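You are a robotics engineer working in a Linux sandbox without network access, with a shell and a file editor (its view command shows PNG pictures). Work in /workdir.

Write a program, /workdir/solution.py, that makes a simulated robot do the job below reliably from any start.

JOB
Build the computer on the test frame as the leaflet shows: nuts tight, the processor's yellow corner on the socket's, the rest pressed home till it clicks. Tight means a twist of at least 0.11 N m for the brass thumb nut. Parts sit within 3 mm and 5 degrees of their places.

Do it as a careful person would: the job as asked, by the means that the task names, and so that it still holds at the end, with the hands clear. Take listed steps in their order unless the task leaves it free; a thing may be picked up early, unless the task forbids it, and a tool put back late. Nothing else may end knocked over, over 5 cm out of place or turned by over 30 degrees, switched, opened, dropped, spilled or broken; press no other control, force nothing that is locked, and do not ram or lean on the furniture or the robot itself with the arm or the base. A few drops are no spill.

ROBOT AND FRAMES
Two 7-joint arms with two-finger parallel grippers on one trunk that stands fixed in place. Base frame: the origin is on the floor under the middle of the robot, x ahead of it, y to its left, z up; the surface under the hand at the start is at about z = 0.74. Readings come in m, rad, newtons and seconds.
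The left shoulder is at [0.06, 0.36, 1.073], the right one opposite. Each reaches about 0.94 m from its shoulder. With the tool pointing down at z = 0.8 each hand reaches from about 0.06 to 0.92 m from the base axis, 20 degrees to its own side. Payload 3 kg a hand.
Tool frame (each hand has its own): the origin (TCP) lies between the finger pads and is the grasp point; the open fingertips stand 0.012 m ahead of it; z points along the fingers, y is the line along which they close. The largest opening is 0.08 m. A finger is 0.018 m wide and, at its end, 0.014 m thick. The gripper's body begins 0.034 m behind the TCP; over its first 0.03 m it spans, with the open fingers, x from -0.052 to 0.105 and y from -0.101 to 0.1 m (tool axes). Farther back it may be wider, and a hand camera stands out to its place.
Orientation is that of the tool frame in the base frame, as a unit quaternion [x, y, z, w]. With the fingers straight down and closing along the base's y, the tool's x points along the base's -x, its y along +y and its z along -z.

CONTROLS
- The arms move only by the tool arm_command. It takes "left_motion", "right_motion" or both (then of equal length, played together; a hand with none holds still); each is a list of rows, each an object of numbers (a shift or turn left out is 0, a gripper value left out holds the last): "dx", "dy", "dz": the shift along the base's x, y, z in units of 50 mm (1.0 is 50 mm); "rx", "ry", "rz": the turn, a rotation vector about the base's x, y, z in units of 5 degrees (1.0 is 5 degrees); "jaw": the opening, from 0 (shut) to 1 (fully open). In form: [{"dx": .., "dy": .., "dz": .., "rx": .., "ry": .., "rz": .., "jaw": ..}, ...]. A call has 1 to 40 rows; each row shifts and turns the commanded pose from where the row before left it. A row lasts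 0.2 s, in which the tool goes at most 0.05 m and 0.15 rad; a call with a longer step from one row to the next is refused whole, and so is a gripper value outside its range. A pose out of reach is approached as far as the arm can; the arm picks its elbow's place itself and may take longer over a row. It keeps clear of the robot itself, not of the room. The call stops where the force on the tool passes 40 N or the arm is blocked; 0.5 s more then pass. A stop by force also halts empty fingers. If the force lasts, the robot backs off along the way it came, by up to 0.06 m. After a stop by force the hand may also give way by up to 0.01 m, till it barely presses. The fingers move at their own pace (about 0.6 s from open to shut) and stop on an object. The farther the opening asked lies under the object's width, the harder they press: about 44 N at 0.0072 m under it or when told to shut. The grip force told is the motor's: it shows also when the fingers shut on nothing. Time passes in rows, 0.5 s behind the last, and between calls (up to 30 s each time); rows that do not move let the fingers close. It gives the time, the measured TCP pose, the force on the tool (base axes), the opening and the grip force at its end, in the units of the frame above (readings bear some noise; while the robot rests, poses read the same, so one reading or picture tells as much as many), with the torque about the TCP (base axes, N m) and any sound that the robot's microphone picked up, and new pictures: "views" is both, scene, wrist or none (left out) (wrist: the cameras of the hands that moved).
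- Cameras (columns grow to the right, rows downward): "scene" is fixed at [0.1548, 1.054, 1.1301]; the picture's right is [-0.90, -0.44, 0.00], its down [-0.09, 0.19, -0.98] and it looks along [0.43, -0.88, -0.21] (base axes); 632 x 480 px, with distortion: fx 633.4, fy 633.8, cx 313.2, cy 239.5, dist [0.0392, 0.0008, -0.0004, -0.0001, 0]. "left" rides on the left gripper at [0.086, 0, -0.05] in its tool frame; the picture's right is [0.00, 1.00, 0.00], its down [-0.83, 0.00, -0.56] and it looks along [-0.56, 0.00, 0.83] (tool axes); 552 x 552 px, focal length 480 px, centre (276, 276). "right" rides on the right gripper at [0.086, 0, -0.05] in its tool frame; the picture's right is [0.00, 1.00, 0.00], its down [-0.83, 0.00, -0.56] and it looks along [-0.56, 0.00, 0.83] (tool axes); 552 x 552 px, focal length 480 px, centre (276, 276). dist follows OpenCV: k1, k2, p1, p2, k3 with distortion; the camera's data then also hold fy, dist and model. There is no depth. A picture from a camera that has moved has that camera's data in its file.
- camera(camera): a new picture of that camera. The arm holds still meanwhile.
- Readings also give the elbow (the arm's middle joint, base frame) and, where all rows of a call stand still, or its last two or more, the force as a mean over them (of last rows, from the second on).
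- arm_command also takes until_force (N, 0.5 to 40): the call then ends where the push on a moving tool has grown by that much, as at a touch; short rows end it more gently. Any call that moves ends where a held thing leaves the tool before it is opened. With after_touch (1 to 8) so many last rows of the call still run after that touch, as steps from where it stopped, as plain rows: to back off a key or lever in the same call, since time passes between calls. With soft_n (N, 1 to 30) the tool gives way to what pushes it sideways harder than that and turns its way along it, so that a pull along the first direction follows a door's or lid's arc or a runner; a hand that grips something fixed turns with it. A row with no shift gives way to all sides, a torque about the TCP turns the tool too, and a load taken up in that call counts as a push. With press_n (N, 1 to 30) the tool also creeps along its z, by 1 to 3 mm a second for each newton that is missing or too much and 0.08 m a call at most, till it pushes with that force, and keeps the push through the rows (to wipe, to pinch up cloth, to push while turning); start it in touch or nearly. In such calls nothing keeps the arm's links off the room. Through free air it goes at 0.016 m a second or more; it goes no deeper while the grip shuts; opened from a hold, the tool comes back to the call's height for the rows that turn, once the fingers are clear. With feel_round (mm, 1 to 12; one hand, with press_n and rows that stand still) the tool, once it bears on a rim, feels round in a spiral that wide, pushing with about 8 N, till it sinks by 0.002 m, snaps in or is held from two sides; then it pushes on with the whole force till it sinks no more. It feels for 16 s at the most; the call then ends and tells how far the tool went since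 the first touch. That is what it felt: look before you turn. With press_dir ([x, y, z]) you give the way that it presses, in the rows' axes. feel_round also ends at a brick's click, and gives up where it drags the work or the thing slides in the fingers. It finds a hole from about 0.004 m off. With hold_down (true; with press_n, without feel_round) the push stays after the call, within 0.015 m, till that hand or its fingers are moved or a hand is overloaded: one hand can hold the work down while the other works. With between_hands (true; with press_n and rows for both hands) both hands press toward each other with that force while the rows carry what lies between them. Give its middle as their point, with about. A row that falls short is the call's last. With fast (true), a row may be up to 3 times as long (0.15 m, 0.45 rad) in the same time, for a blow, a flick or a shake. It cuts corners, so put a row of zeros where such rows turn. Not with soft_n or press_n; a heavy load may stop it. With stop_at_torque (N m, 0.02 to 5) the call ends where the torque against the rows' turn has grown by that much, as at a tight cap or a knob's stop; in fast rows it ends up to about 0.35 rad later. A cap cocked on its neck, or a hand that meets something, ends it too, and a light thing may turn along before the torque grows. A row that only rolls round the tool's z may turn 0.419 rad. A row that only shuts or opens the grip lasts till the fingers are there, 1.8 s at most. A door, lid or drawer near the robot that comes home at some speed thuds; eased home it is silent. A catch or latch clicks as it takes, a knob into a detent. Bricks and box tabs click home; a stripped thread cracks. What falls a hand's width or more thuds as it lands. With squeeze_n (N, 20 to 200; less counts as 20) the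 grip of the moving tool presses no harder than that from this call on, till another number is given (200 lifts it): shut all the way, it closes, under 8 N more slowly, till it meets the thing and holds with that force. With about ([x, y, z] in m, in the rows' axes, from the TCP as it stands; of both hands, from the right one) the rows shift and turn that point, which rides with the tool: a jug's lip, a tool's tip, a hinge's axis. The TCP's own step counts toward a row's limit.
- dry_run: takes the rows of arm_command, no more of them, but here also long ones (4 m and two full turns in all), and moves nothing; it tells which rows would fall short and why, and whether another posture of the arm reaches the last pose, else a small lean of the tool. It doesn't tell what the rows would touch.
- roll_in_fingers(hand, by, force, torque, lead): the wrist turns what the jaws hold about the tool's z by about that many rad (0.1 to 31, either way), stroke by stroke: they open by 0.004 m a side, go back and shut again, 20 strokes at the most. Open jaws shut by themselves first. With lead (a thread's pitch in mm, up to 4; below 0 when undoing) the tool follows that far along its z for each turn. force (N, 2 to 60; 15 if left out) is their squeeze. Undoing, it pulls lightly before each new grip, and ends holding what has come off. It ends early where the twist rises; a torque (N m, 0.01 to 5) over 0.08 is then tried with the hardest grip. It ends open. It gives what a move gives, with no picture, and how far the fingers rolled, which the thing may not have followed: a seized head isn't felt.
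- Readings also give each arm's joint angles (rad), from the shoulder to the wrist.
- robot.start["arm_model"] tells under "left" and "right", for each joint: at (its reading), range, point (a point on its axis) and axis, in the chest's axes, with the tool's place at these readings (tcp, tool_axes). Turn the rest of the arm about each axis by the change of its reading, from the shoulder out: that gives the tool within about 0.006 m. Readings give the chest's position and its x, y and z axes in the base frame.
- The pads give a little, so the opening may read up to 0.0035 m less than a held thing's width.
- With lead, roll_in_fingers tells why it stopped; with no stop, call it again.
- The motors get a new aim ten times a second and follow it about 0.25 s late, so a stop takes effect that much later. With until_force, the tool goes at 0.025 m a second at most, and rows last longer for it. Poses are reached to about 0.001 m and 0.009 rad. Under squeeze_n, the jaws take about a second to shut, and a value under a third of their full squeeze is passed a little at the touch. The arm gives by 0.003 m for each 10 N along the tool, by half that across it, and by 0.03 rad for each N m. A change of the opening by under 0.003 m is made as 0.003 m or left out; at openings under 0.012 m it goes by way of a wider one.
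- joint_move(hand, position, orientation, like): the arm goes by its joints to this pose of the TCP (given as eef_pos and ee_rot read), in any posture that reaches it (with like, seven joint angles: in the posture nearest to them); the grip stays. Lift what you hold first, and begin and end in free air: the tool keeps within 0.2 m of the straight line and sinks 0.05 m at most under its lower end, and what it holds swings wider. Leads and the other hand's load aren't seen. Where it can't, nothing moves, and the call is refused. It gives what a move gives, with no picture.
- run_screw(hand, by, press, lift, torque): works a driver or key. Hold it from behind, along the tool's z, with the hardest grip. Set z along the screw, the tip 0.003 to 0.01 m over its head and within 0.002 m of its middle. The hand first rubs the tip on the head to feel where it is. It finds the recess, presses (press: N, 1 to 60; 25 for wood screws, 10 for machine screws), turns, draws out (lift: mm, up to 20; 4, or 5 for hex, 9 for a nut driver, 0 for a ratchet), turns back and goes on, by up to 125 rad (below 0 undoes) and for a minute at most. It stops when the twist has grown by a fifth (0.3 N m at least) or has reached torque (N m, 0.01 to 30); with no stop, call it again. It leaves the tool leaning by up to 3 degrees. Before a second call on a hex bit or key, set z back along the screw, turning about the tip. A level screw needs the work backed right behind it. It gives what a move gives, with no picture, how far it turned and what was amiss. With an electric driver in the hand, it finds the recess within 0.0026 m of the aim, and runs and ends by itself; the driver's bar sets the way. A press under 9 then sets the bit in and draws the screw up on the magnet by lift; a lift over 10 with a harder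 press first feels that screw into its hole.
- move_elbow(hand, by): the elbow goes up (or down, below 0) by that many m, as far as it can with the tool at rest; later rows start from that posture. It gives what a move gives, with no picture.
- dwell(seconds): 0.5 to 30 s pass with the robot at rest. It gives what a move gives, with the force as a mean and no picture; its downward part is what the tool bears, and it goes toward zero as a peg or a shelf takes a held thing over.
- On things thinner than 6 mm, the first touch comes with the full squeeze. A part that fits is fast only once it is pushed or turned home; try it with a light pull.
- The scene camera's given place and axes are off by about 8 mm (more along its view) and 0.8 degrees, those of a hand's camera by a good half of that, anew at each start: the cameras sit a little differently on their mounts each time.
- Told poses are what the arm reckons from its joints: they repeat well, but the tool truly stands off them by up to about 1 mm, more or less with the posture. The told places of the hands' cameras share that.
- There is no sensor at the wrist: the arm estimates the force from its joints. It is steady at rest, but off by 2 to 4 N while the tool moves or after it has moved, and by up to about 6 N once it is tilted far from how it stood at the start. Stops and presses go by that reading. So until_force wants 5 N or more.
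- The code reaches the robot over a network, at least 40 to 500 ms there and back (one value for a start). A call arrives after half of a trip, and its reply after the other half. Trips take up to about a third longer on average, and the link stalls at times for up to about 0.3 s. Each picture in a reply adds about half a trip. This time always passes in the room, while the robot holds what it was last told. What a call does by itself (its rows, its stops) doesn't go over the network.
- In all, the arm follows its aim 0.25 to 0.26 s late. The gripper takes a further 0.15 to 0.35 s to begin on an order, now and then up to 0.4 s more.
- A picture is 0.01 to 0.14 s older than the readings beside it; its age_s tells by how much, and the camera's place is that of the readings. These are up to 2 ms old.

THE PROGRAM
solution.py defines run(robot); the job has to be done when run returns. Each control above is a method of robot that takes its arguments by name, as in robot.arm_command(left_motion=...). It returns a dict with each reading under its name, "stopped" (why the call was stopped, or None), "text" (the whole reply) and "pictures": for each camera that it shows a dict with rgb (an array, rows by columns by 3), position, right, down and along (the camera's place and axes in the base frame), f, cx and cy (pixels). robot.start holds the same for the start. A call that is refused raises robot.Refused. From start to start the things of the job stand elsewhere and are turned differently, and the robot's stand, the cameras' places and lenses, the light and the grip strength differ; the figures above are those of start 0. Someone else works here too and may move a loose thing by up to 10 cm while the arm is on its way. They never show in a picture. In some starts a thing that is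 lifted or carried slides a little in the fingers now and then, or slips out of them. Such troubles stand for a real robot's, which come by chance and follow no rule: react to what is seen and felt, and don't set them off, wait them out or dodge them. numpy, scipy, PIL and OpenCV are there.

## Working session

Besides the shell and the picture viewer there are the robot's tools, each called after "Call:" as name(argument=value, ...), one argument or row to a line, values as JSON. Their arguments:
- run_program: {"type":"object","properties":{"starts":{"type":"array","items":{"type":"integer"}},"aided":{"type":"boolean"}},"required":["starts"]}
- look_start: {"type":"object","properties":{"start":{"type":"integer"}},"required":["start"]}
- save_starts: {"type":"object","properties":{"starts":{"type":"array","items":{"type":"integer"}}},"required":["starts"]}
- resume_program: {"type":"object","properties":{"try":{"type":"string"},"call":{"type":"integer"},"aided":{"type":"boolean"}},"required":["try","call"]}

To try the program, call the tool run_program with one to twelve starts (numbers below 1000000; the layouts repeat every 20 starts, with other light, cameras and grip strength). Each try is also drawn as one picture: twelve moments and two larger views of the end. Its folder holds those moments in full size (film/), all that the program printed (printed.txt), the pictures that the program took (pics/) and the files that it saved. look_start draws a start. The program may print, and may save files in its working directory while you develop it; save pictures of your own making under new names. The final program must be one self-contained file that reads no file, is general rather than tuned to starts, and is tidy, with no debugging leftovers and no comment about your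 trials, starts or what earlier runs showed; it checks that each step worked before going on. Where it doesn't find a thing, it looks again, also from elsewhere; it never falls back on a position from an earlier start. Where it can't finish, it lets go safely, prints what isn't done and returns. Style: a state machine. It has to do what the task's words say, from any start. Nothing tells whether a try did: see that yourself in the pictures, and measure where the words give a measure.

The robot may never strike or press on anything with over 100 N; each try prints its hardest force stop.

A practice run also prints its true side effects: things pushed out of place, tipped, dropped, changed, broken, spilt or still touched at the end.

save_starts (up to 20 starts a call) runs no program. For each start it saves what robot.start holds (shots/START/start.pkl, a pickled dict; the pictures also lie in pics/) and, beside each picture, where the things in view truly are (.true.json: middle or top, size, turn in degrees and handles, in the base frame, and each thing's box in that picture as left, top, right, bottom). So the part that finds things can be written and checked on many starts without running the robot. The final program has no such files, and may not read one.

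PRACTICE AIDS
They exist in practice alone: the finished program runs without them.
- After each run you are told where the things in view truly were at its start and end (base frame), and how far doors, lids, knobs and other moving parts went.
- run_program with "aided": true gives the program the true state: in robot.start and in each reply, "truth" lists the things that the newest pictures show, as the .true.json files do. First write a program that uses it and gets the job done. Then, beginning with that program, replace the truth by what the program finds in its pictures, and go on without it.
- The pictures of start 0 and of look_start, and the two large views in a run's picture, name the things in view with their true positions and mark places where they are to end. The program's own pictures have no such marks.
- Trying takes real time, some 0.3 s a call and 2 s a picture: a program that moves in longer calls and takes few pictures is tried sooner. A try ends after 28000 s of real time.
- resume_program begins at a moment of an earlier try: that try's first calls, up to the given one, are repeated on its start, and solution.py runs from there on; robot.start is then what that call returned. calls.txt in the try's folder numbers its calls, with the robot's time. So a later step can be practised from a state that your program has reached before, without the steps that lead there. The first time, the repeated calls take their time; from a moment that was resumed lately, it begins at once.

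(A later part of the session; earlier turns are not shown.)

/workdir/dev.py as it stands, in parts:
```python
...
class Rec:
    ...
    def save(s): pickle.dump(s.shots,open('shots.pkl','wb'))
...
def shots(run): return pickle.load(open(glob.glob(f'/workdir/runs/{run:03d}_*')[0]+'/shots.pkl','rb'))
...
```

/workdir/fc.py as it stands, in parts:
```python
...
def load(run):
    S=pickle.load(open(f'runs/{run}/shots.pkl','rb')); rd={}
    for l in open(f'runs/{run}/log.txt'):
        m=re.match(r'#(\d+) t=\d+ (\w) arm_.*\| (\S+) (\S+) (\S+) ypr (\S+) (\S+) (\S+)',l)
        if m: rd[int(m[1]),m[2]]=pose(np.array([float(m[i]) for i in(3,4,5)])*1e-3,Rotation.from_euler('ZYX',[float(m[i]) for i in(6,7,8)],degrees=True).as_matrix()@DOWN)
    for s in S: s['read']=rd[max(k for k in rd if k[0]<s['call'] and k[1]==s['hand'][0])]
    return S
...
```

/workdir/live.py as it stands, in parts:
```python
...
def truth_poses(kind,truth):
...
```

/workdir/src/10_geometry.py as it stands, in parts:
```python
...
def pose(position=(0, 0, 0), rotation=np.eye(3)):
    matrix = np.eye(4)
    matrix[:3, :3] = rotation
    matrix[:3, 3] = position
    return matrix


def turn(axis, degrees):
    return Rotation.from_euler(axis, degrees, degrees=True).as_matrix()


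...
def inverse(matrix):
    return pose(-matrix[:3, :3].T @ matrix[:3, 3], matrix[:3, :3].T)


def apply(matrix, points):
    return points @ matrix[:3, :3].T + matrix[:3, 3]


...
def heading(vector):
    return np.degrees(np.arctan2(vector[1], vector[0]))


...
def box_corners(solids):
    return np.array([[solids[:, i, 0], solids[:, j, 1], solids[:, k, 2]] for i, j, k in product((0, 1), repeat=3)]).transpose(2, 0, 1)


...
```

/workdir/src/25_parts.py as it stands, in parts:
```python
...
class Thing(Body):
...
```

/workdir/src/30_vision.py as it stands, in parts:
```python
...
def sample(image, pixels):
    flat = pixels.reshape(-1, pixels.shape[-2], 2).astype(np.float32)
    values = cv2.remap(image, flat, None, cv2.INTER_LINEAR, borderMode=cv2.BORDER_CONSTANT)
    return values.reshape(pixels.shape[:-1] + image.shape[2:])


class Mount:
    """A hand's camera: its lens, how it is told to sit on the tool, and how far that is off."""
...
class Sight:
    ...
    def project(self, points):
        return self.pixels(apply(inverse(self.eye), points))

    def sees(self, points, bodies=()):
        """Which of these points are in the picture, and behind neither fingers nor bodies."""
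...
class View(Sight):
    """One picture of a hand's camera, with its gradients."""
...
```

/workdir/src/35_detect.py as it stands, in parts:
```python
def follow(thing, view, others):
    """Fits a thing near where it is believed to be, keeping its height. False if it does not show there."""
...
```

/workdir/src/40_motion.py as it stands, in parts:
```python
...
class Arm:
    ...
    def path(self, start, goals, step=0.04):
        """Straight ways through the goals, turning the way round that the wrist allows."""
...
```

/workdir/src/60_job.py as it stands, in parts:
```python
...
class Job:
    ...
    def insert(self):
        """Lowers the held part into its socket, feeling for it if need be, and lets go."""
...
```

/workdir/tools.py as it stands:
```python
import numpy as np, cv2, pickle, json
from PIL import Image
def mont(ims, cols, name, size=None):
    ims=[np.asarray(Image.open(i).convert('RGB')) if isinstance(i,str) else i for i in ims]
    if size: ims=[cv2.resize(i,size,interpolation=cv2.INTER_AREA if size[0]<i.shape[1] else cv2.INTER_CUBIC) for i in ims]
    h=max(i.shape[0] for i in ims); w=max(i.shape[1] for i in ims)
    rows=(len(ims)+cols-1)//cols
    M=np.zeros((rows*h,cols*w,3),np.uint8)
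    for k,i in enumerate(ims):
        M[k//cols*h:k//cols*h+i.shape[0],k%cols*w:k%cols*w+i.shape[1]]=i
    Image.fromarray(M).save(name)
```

View /workdir/tmp/a.png

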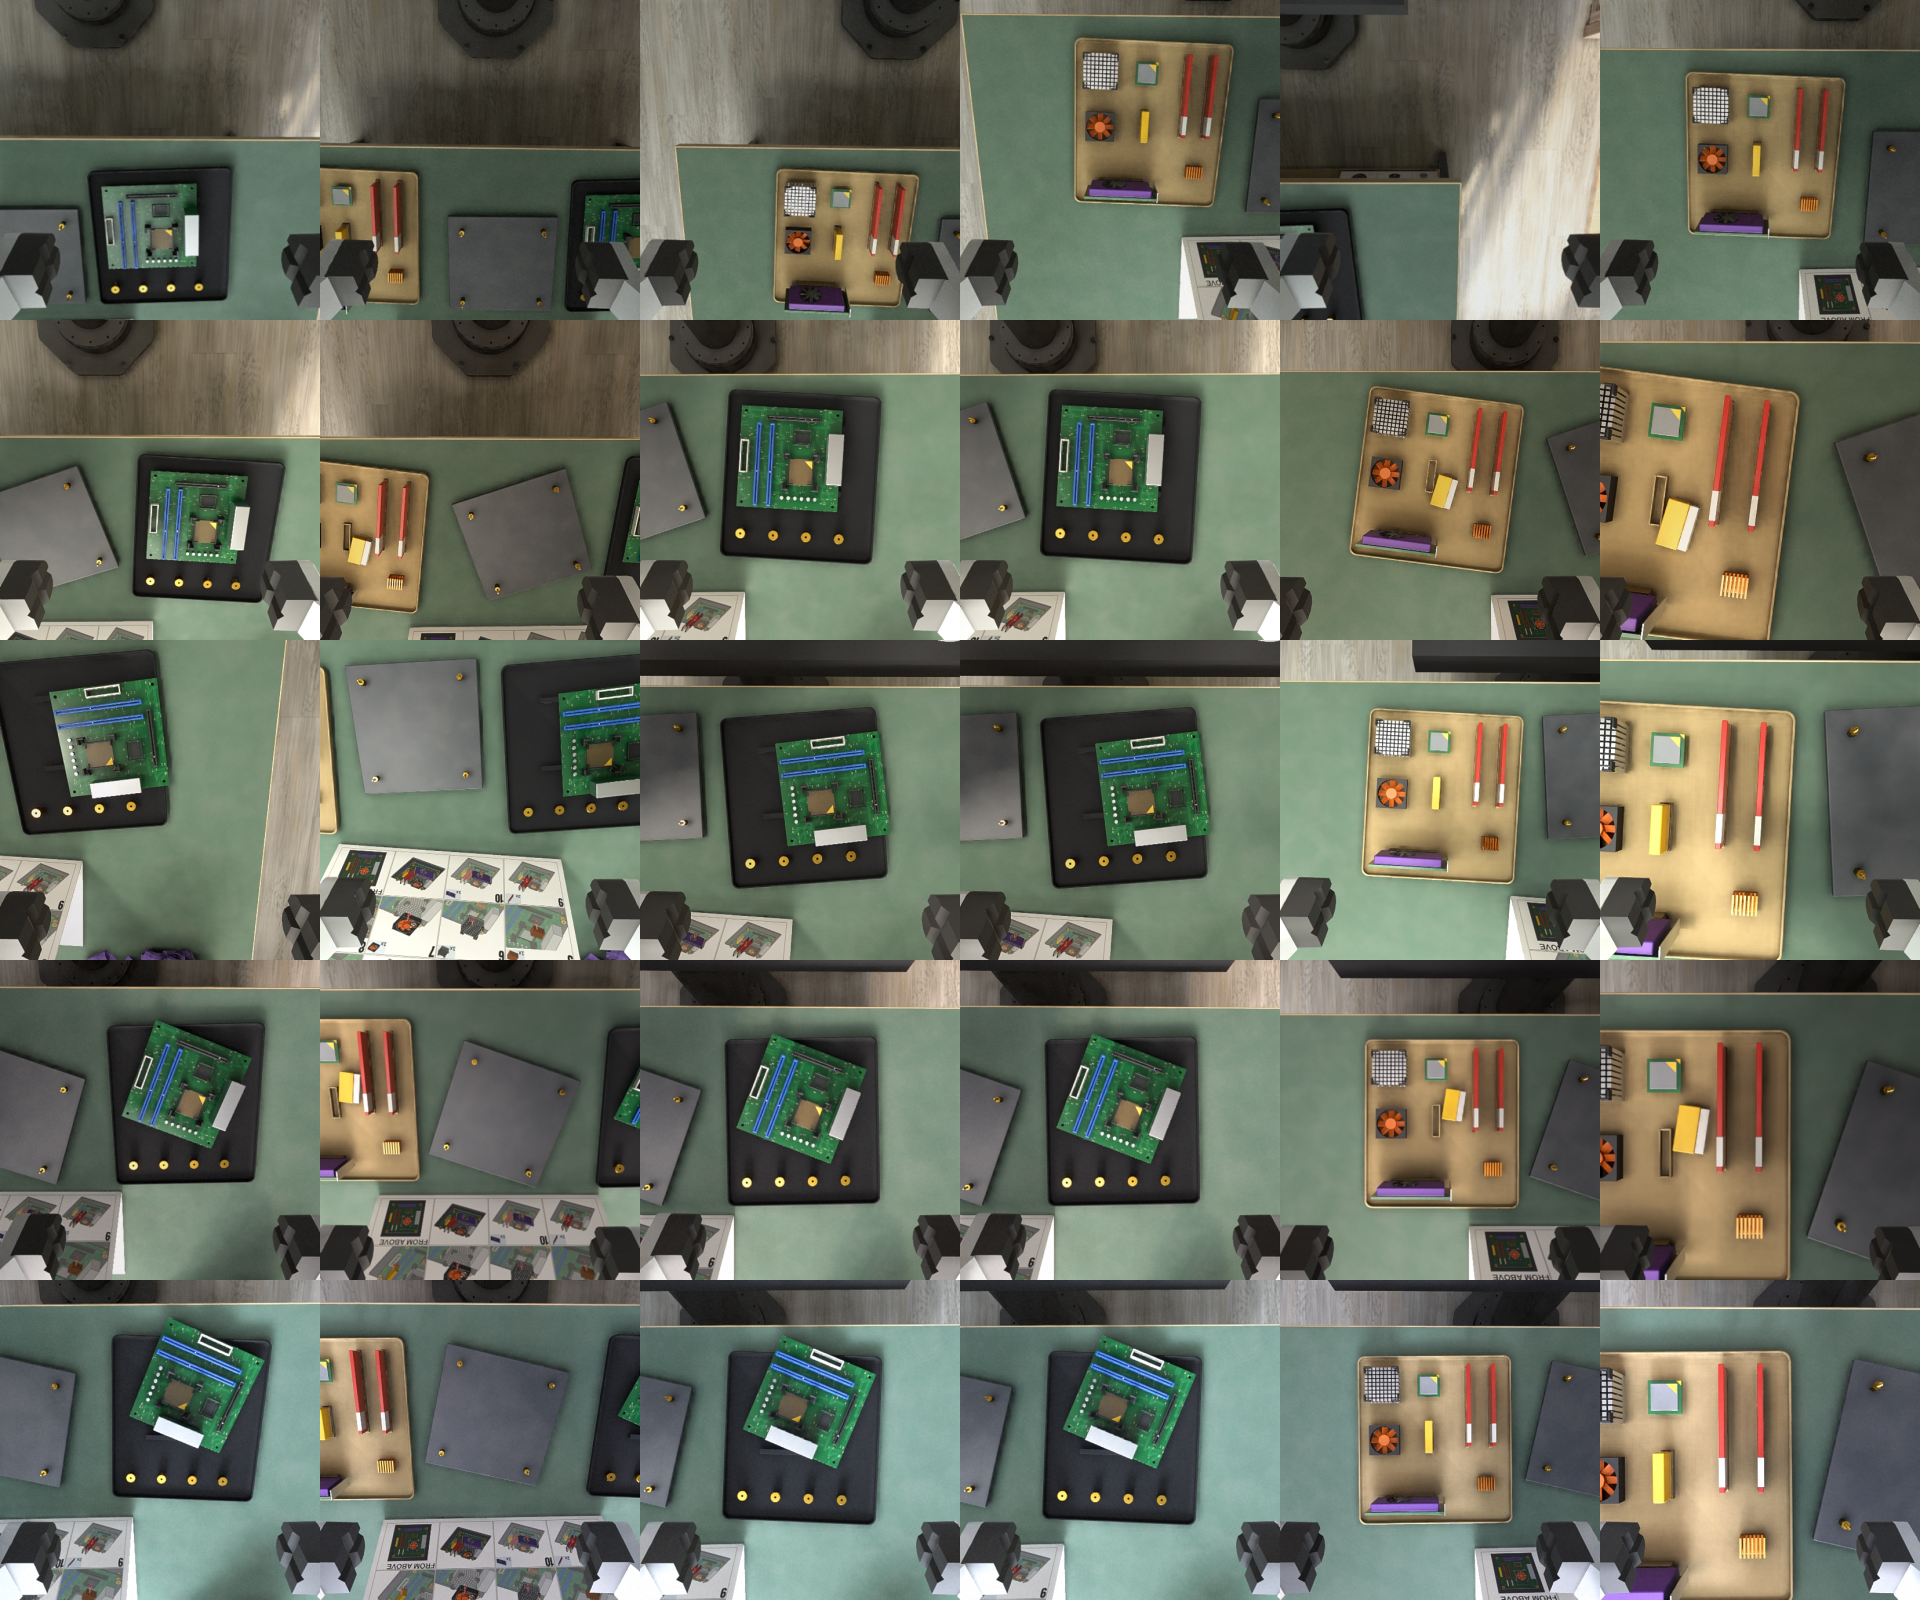

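```bash
cd /workdir && cat > data.py <<'E'
from dev import *
import live
def survey_set(run):
    for d in sorted(glob.glob(f'/workdir/runs/{run:03d}_start*')):
        S=pickle.load(open(d+'/shots.pkl','rb')); T={}
        for s in S:
            for t in s['truth'] or []: T[(t['name'],tuple(t['centre']))]=t
        yield int(d.split('start')[1]),[View(s,s['tool'],Mount(s,s['tool']),s['width']) for s in S],list(T.values())
def top_points(shape,rest,n=7):
    """points on the upper faces"""
    c=apply(rest,box_corners(shape.solids)); lo,hi=c.min(1),c.max(1)
    t=(np.arange(n)+.5)/n; g=np.array([[x,y] for x in lo[:,0].min()+t*(hi[:,0].max()-lo[:,0].min()) for y in lo[:,1].min()+t*(hi[:,1].max()-lo[:,1].min())])
    inside=((g[:,None]>=lo[:,:2])&(g[:,None]<=hi[:,:2])).all(2); z=np.where(inside,hi[:,2],-9).max(1)
    return apply(inverse(rest),np.c_[g,z][z>-9])
E
cat > tmp/a.py <<'E'
import sys; sys.path.insert(0,'/workdir')
from data import *
from tools import *
C={}
for st,views,T in survey_set(26):
    for k in PARTS+FURNITURE[:3]:
        for Ts in live.truth_poses(k,T):
            for v in views:
                fits=[Thing(k,p) for p in Ts]
                if v.sees(fits[0].points).mean()<.95: continue
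                for f in fits: follow(f,v,[])
                f=max(fits,key=lambda f:f.support)
                if f.support<.35: continue
                P=apply(f.pose,top_points(k.shape,pose(rotation=turn('z',-heading(f.pose[:3,1])+90)@f.pose[:3,:3])))
                c=sample(v.rgb,v.project(P)[None]); C.setdefault(k.name,[]).append((st,f.support,c[0]))
im=np.zeros((len(C)*100,1500,3),np.uint8)
for r,(n,L) in enumerate(C.items()):
    for i,(st,s,c) in enumerate(L[:100]): im[r*100:r*100+2*len(c),i*15:i*15+14]=np.repeat(c,2,0)[:,None]
    hsv=np.concatenate([cv2.cvtColor(c[None].astype(np.float32)/255,cv2.COLOR_RGB2HSV)[0] for _,_,c in L]); hsv[:,0]=(hsv[:,0]+30)%360-30
    print(n,len(L),'sup',np.percentile([s for _,s,_ in L],[0,10,50]).round(2),*[np.percentile(hsv[:,j],[5,25,50,75,95]).round(2) for j in range(3)])
Image.fromarray(im).save('tmp/a.png')
E
python3 tmp/a.py
```

```text
mainboard 25 sup [0.35 0.42 0.58] [ 37.   120.   135.   144.29 203.31] [0.04 0.22 0.42 0.56 0.66] [0.21 0.29 0.38 0.48 0.78]
processor 38 sup [0.52 0.57 0.66] [ 12.    60.   121.94 140.   240.  ] [0.02 0.03 0.21 0.35 0.5 ] [0.35 0.47 0.57 0.68 0.83]
chipset cooler 35 sup [0.54 0.61 0.76] [26.39 29.03 34.91 41.97 55.9 ] [0.24 0.42 0.57 0.69 0.85] [0.47 0.7  0.82 0.96 1.  ]
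heat sink 24 sup [0.39 0.46 0.58] [  0.   20.   35.   50.  247.5] [0.   0.02 0.05 0.09 0.22] [0.18 0.36 0.58 0.84 1.  ]
fan 25 sup [0.46 0.52 0.67] [ 0.   19.75 21.25 25.22 60.  ] [0.03 0.16 0.67 0.82 0.93] [0.14 0.28 0.42 0.68 0.96]
power module 37 sup [0.36 0.45 0.58] [29.43 44.   46.83 54.69 60.  ] [0.05 0.49 0.59 0.7  0.77] [0.77 0.9  0.96 1.   1.  ]
memory module 86 sup [0.43 0.51 0.62] [ 1.07  3.45  5.13 26.25 68.57] [0.02 0.11 0.66 0.72 0.77] [0.58 0.71 0.81 0.91 1.  ]
graphics card 13 sup [0.35 0.37 0.45] [ 90.   130.81 267.86 271.58 277.06] [0.14 0.22 0.38 0.42 0.49] [0.51 0.61 0.71 0.82 0.93]
test frame 11 sup [0.38 0.45 0.54] [  0.    30.   165.   234.55 300.  ] [0.01 0.02 0.04 0.07 0.13] [0.28 0.33 0.39 0.46 0.56]
mainboard tray 23 sup [0.43 0.46 0.57] [  0.    38.08 138.   220.   300.  ] [0.02 0.05 0.09 0.38 0.61] [0.1  0.16 0.21 0.36 0.72]
component tray 11 sup [0.36 0.36 0.38] [ 21.06  35.15  37.83  40.47 266.75] [0.07 0.35 0.41 0.44 0.63] [0.32 0.48 0.58 0.67 0.84]
thumb nut 139 sup [0.35 0.4  0.49] [39.18 41.49 44.57 54.98 60.  ] [0.07 0.42 0.65 0.73 0.79] [0.44 0.7  0.89 0.99 1.  ]
```

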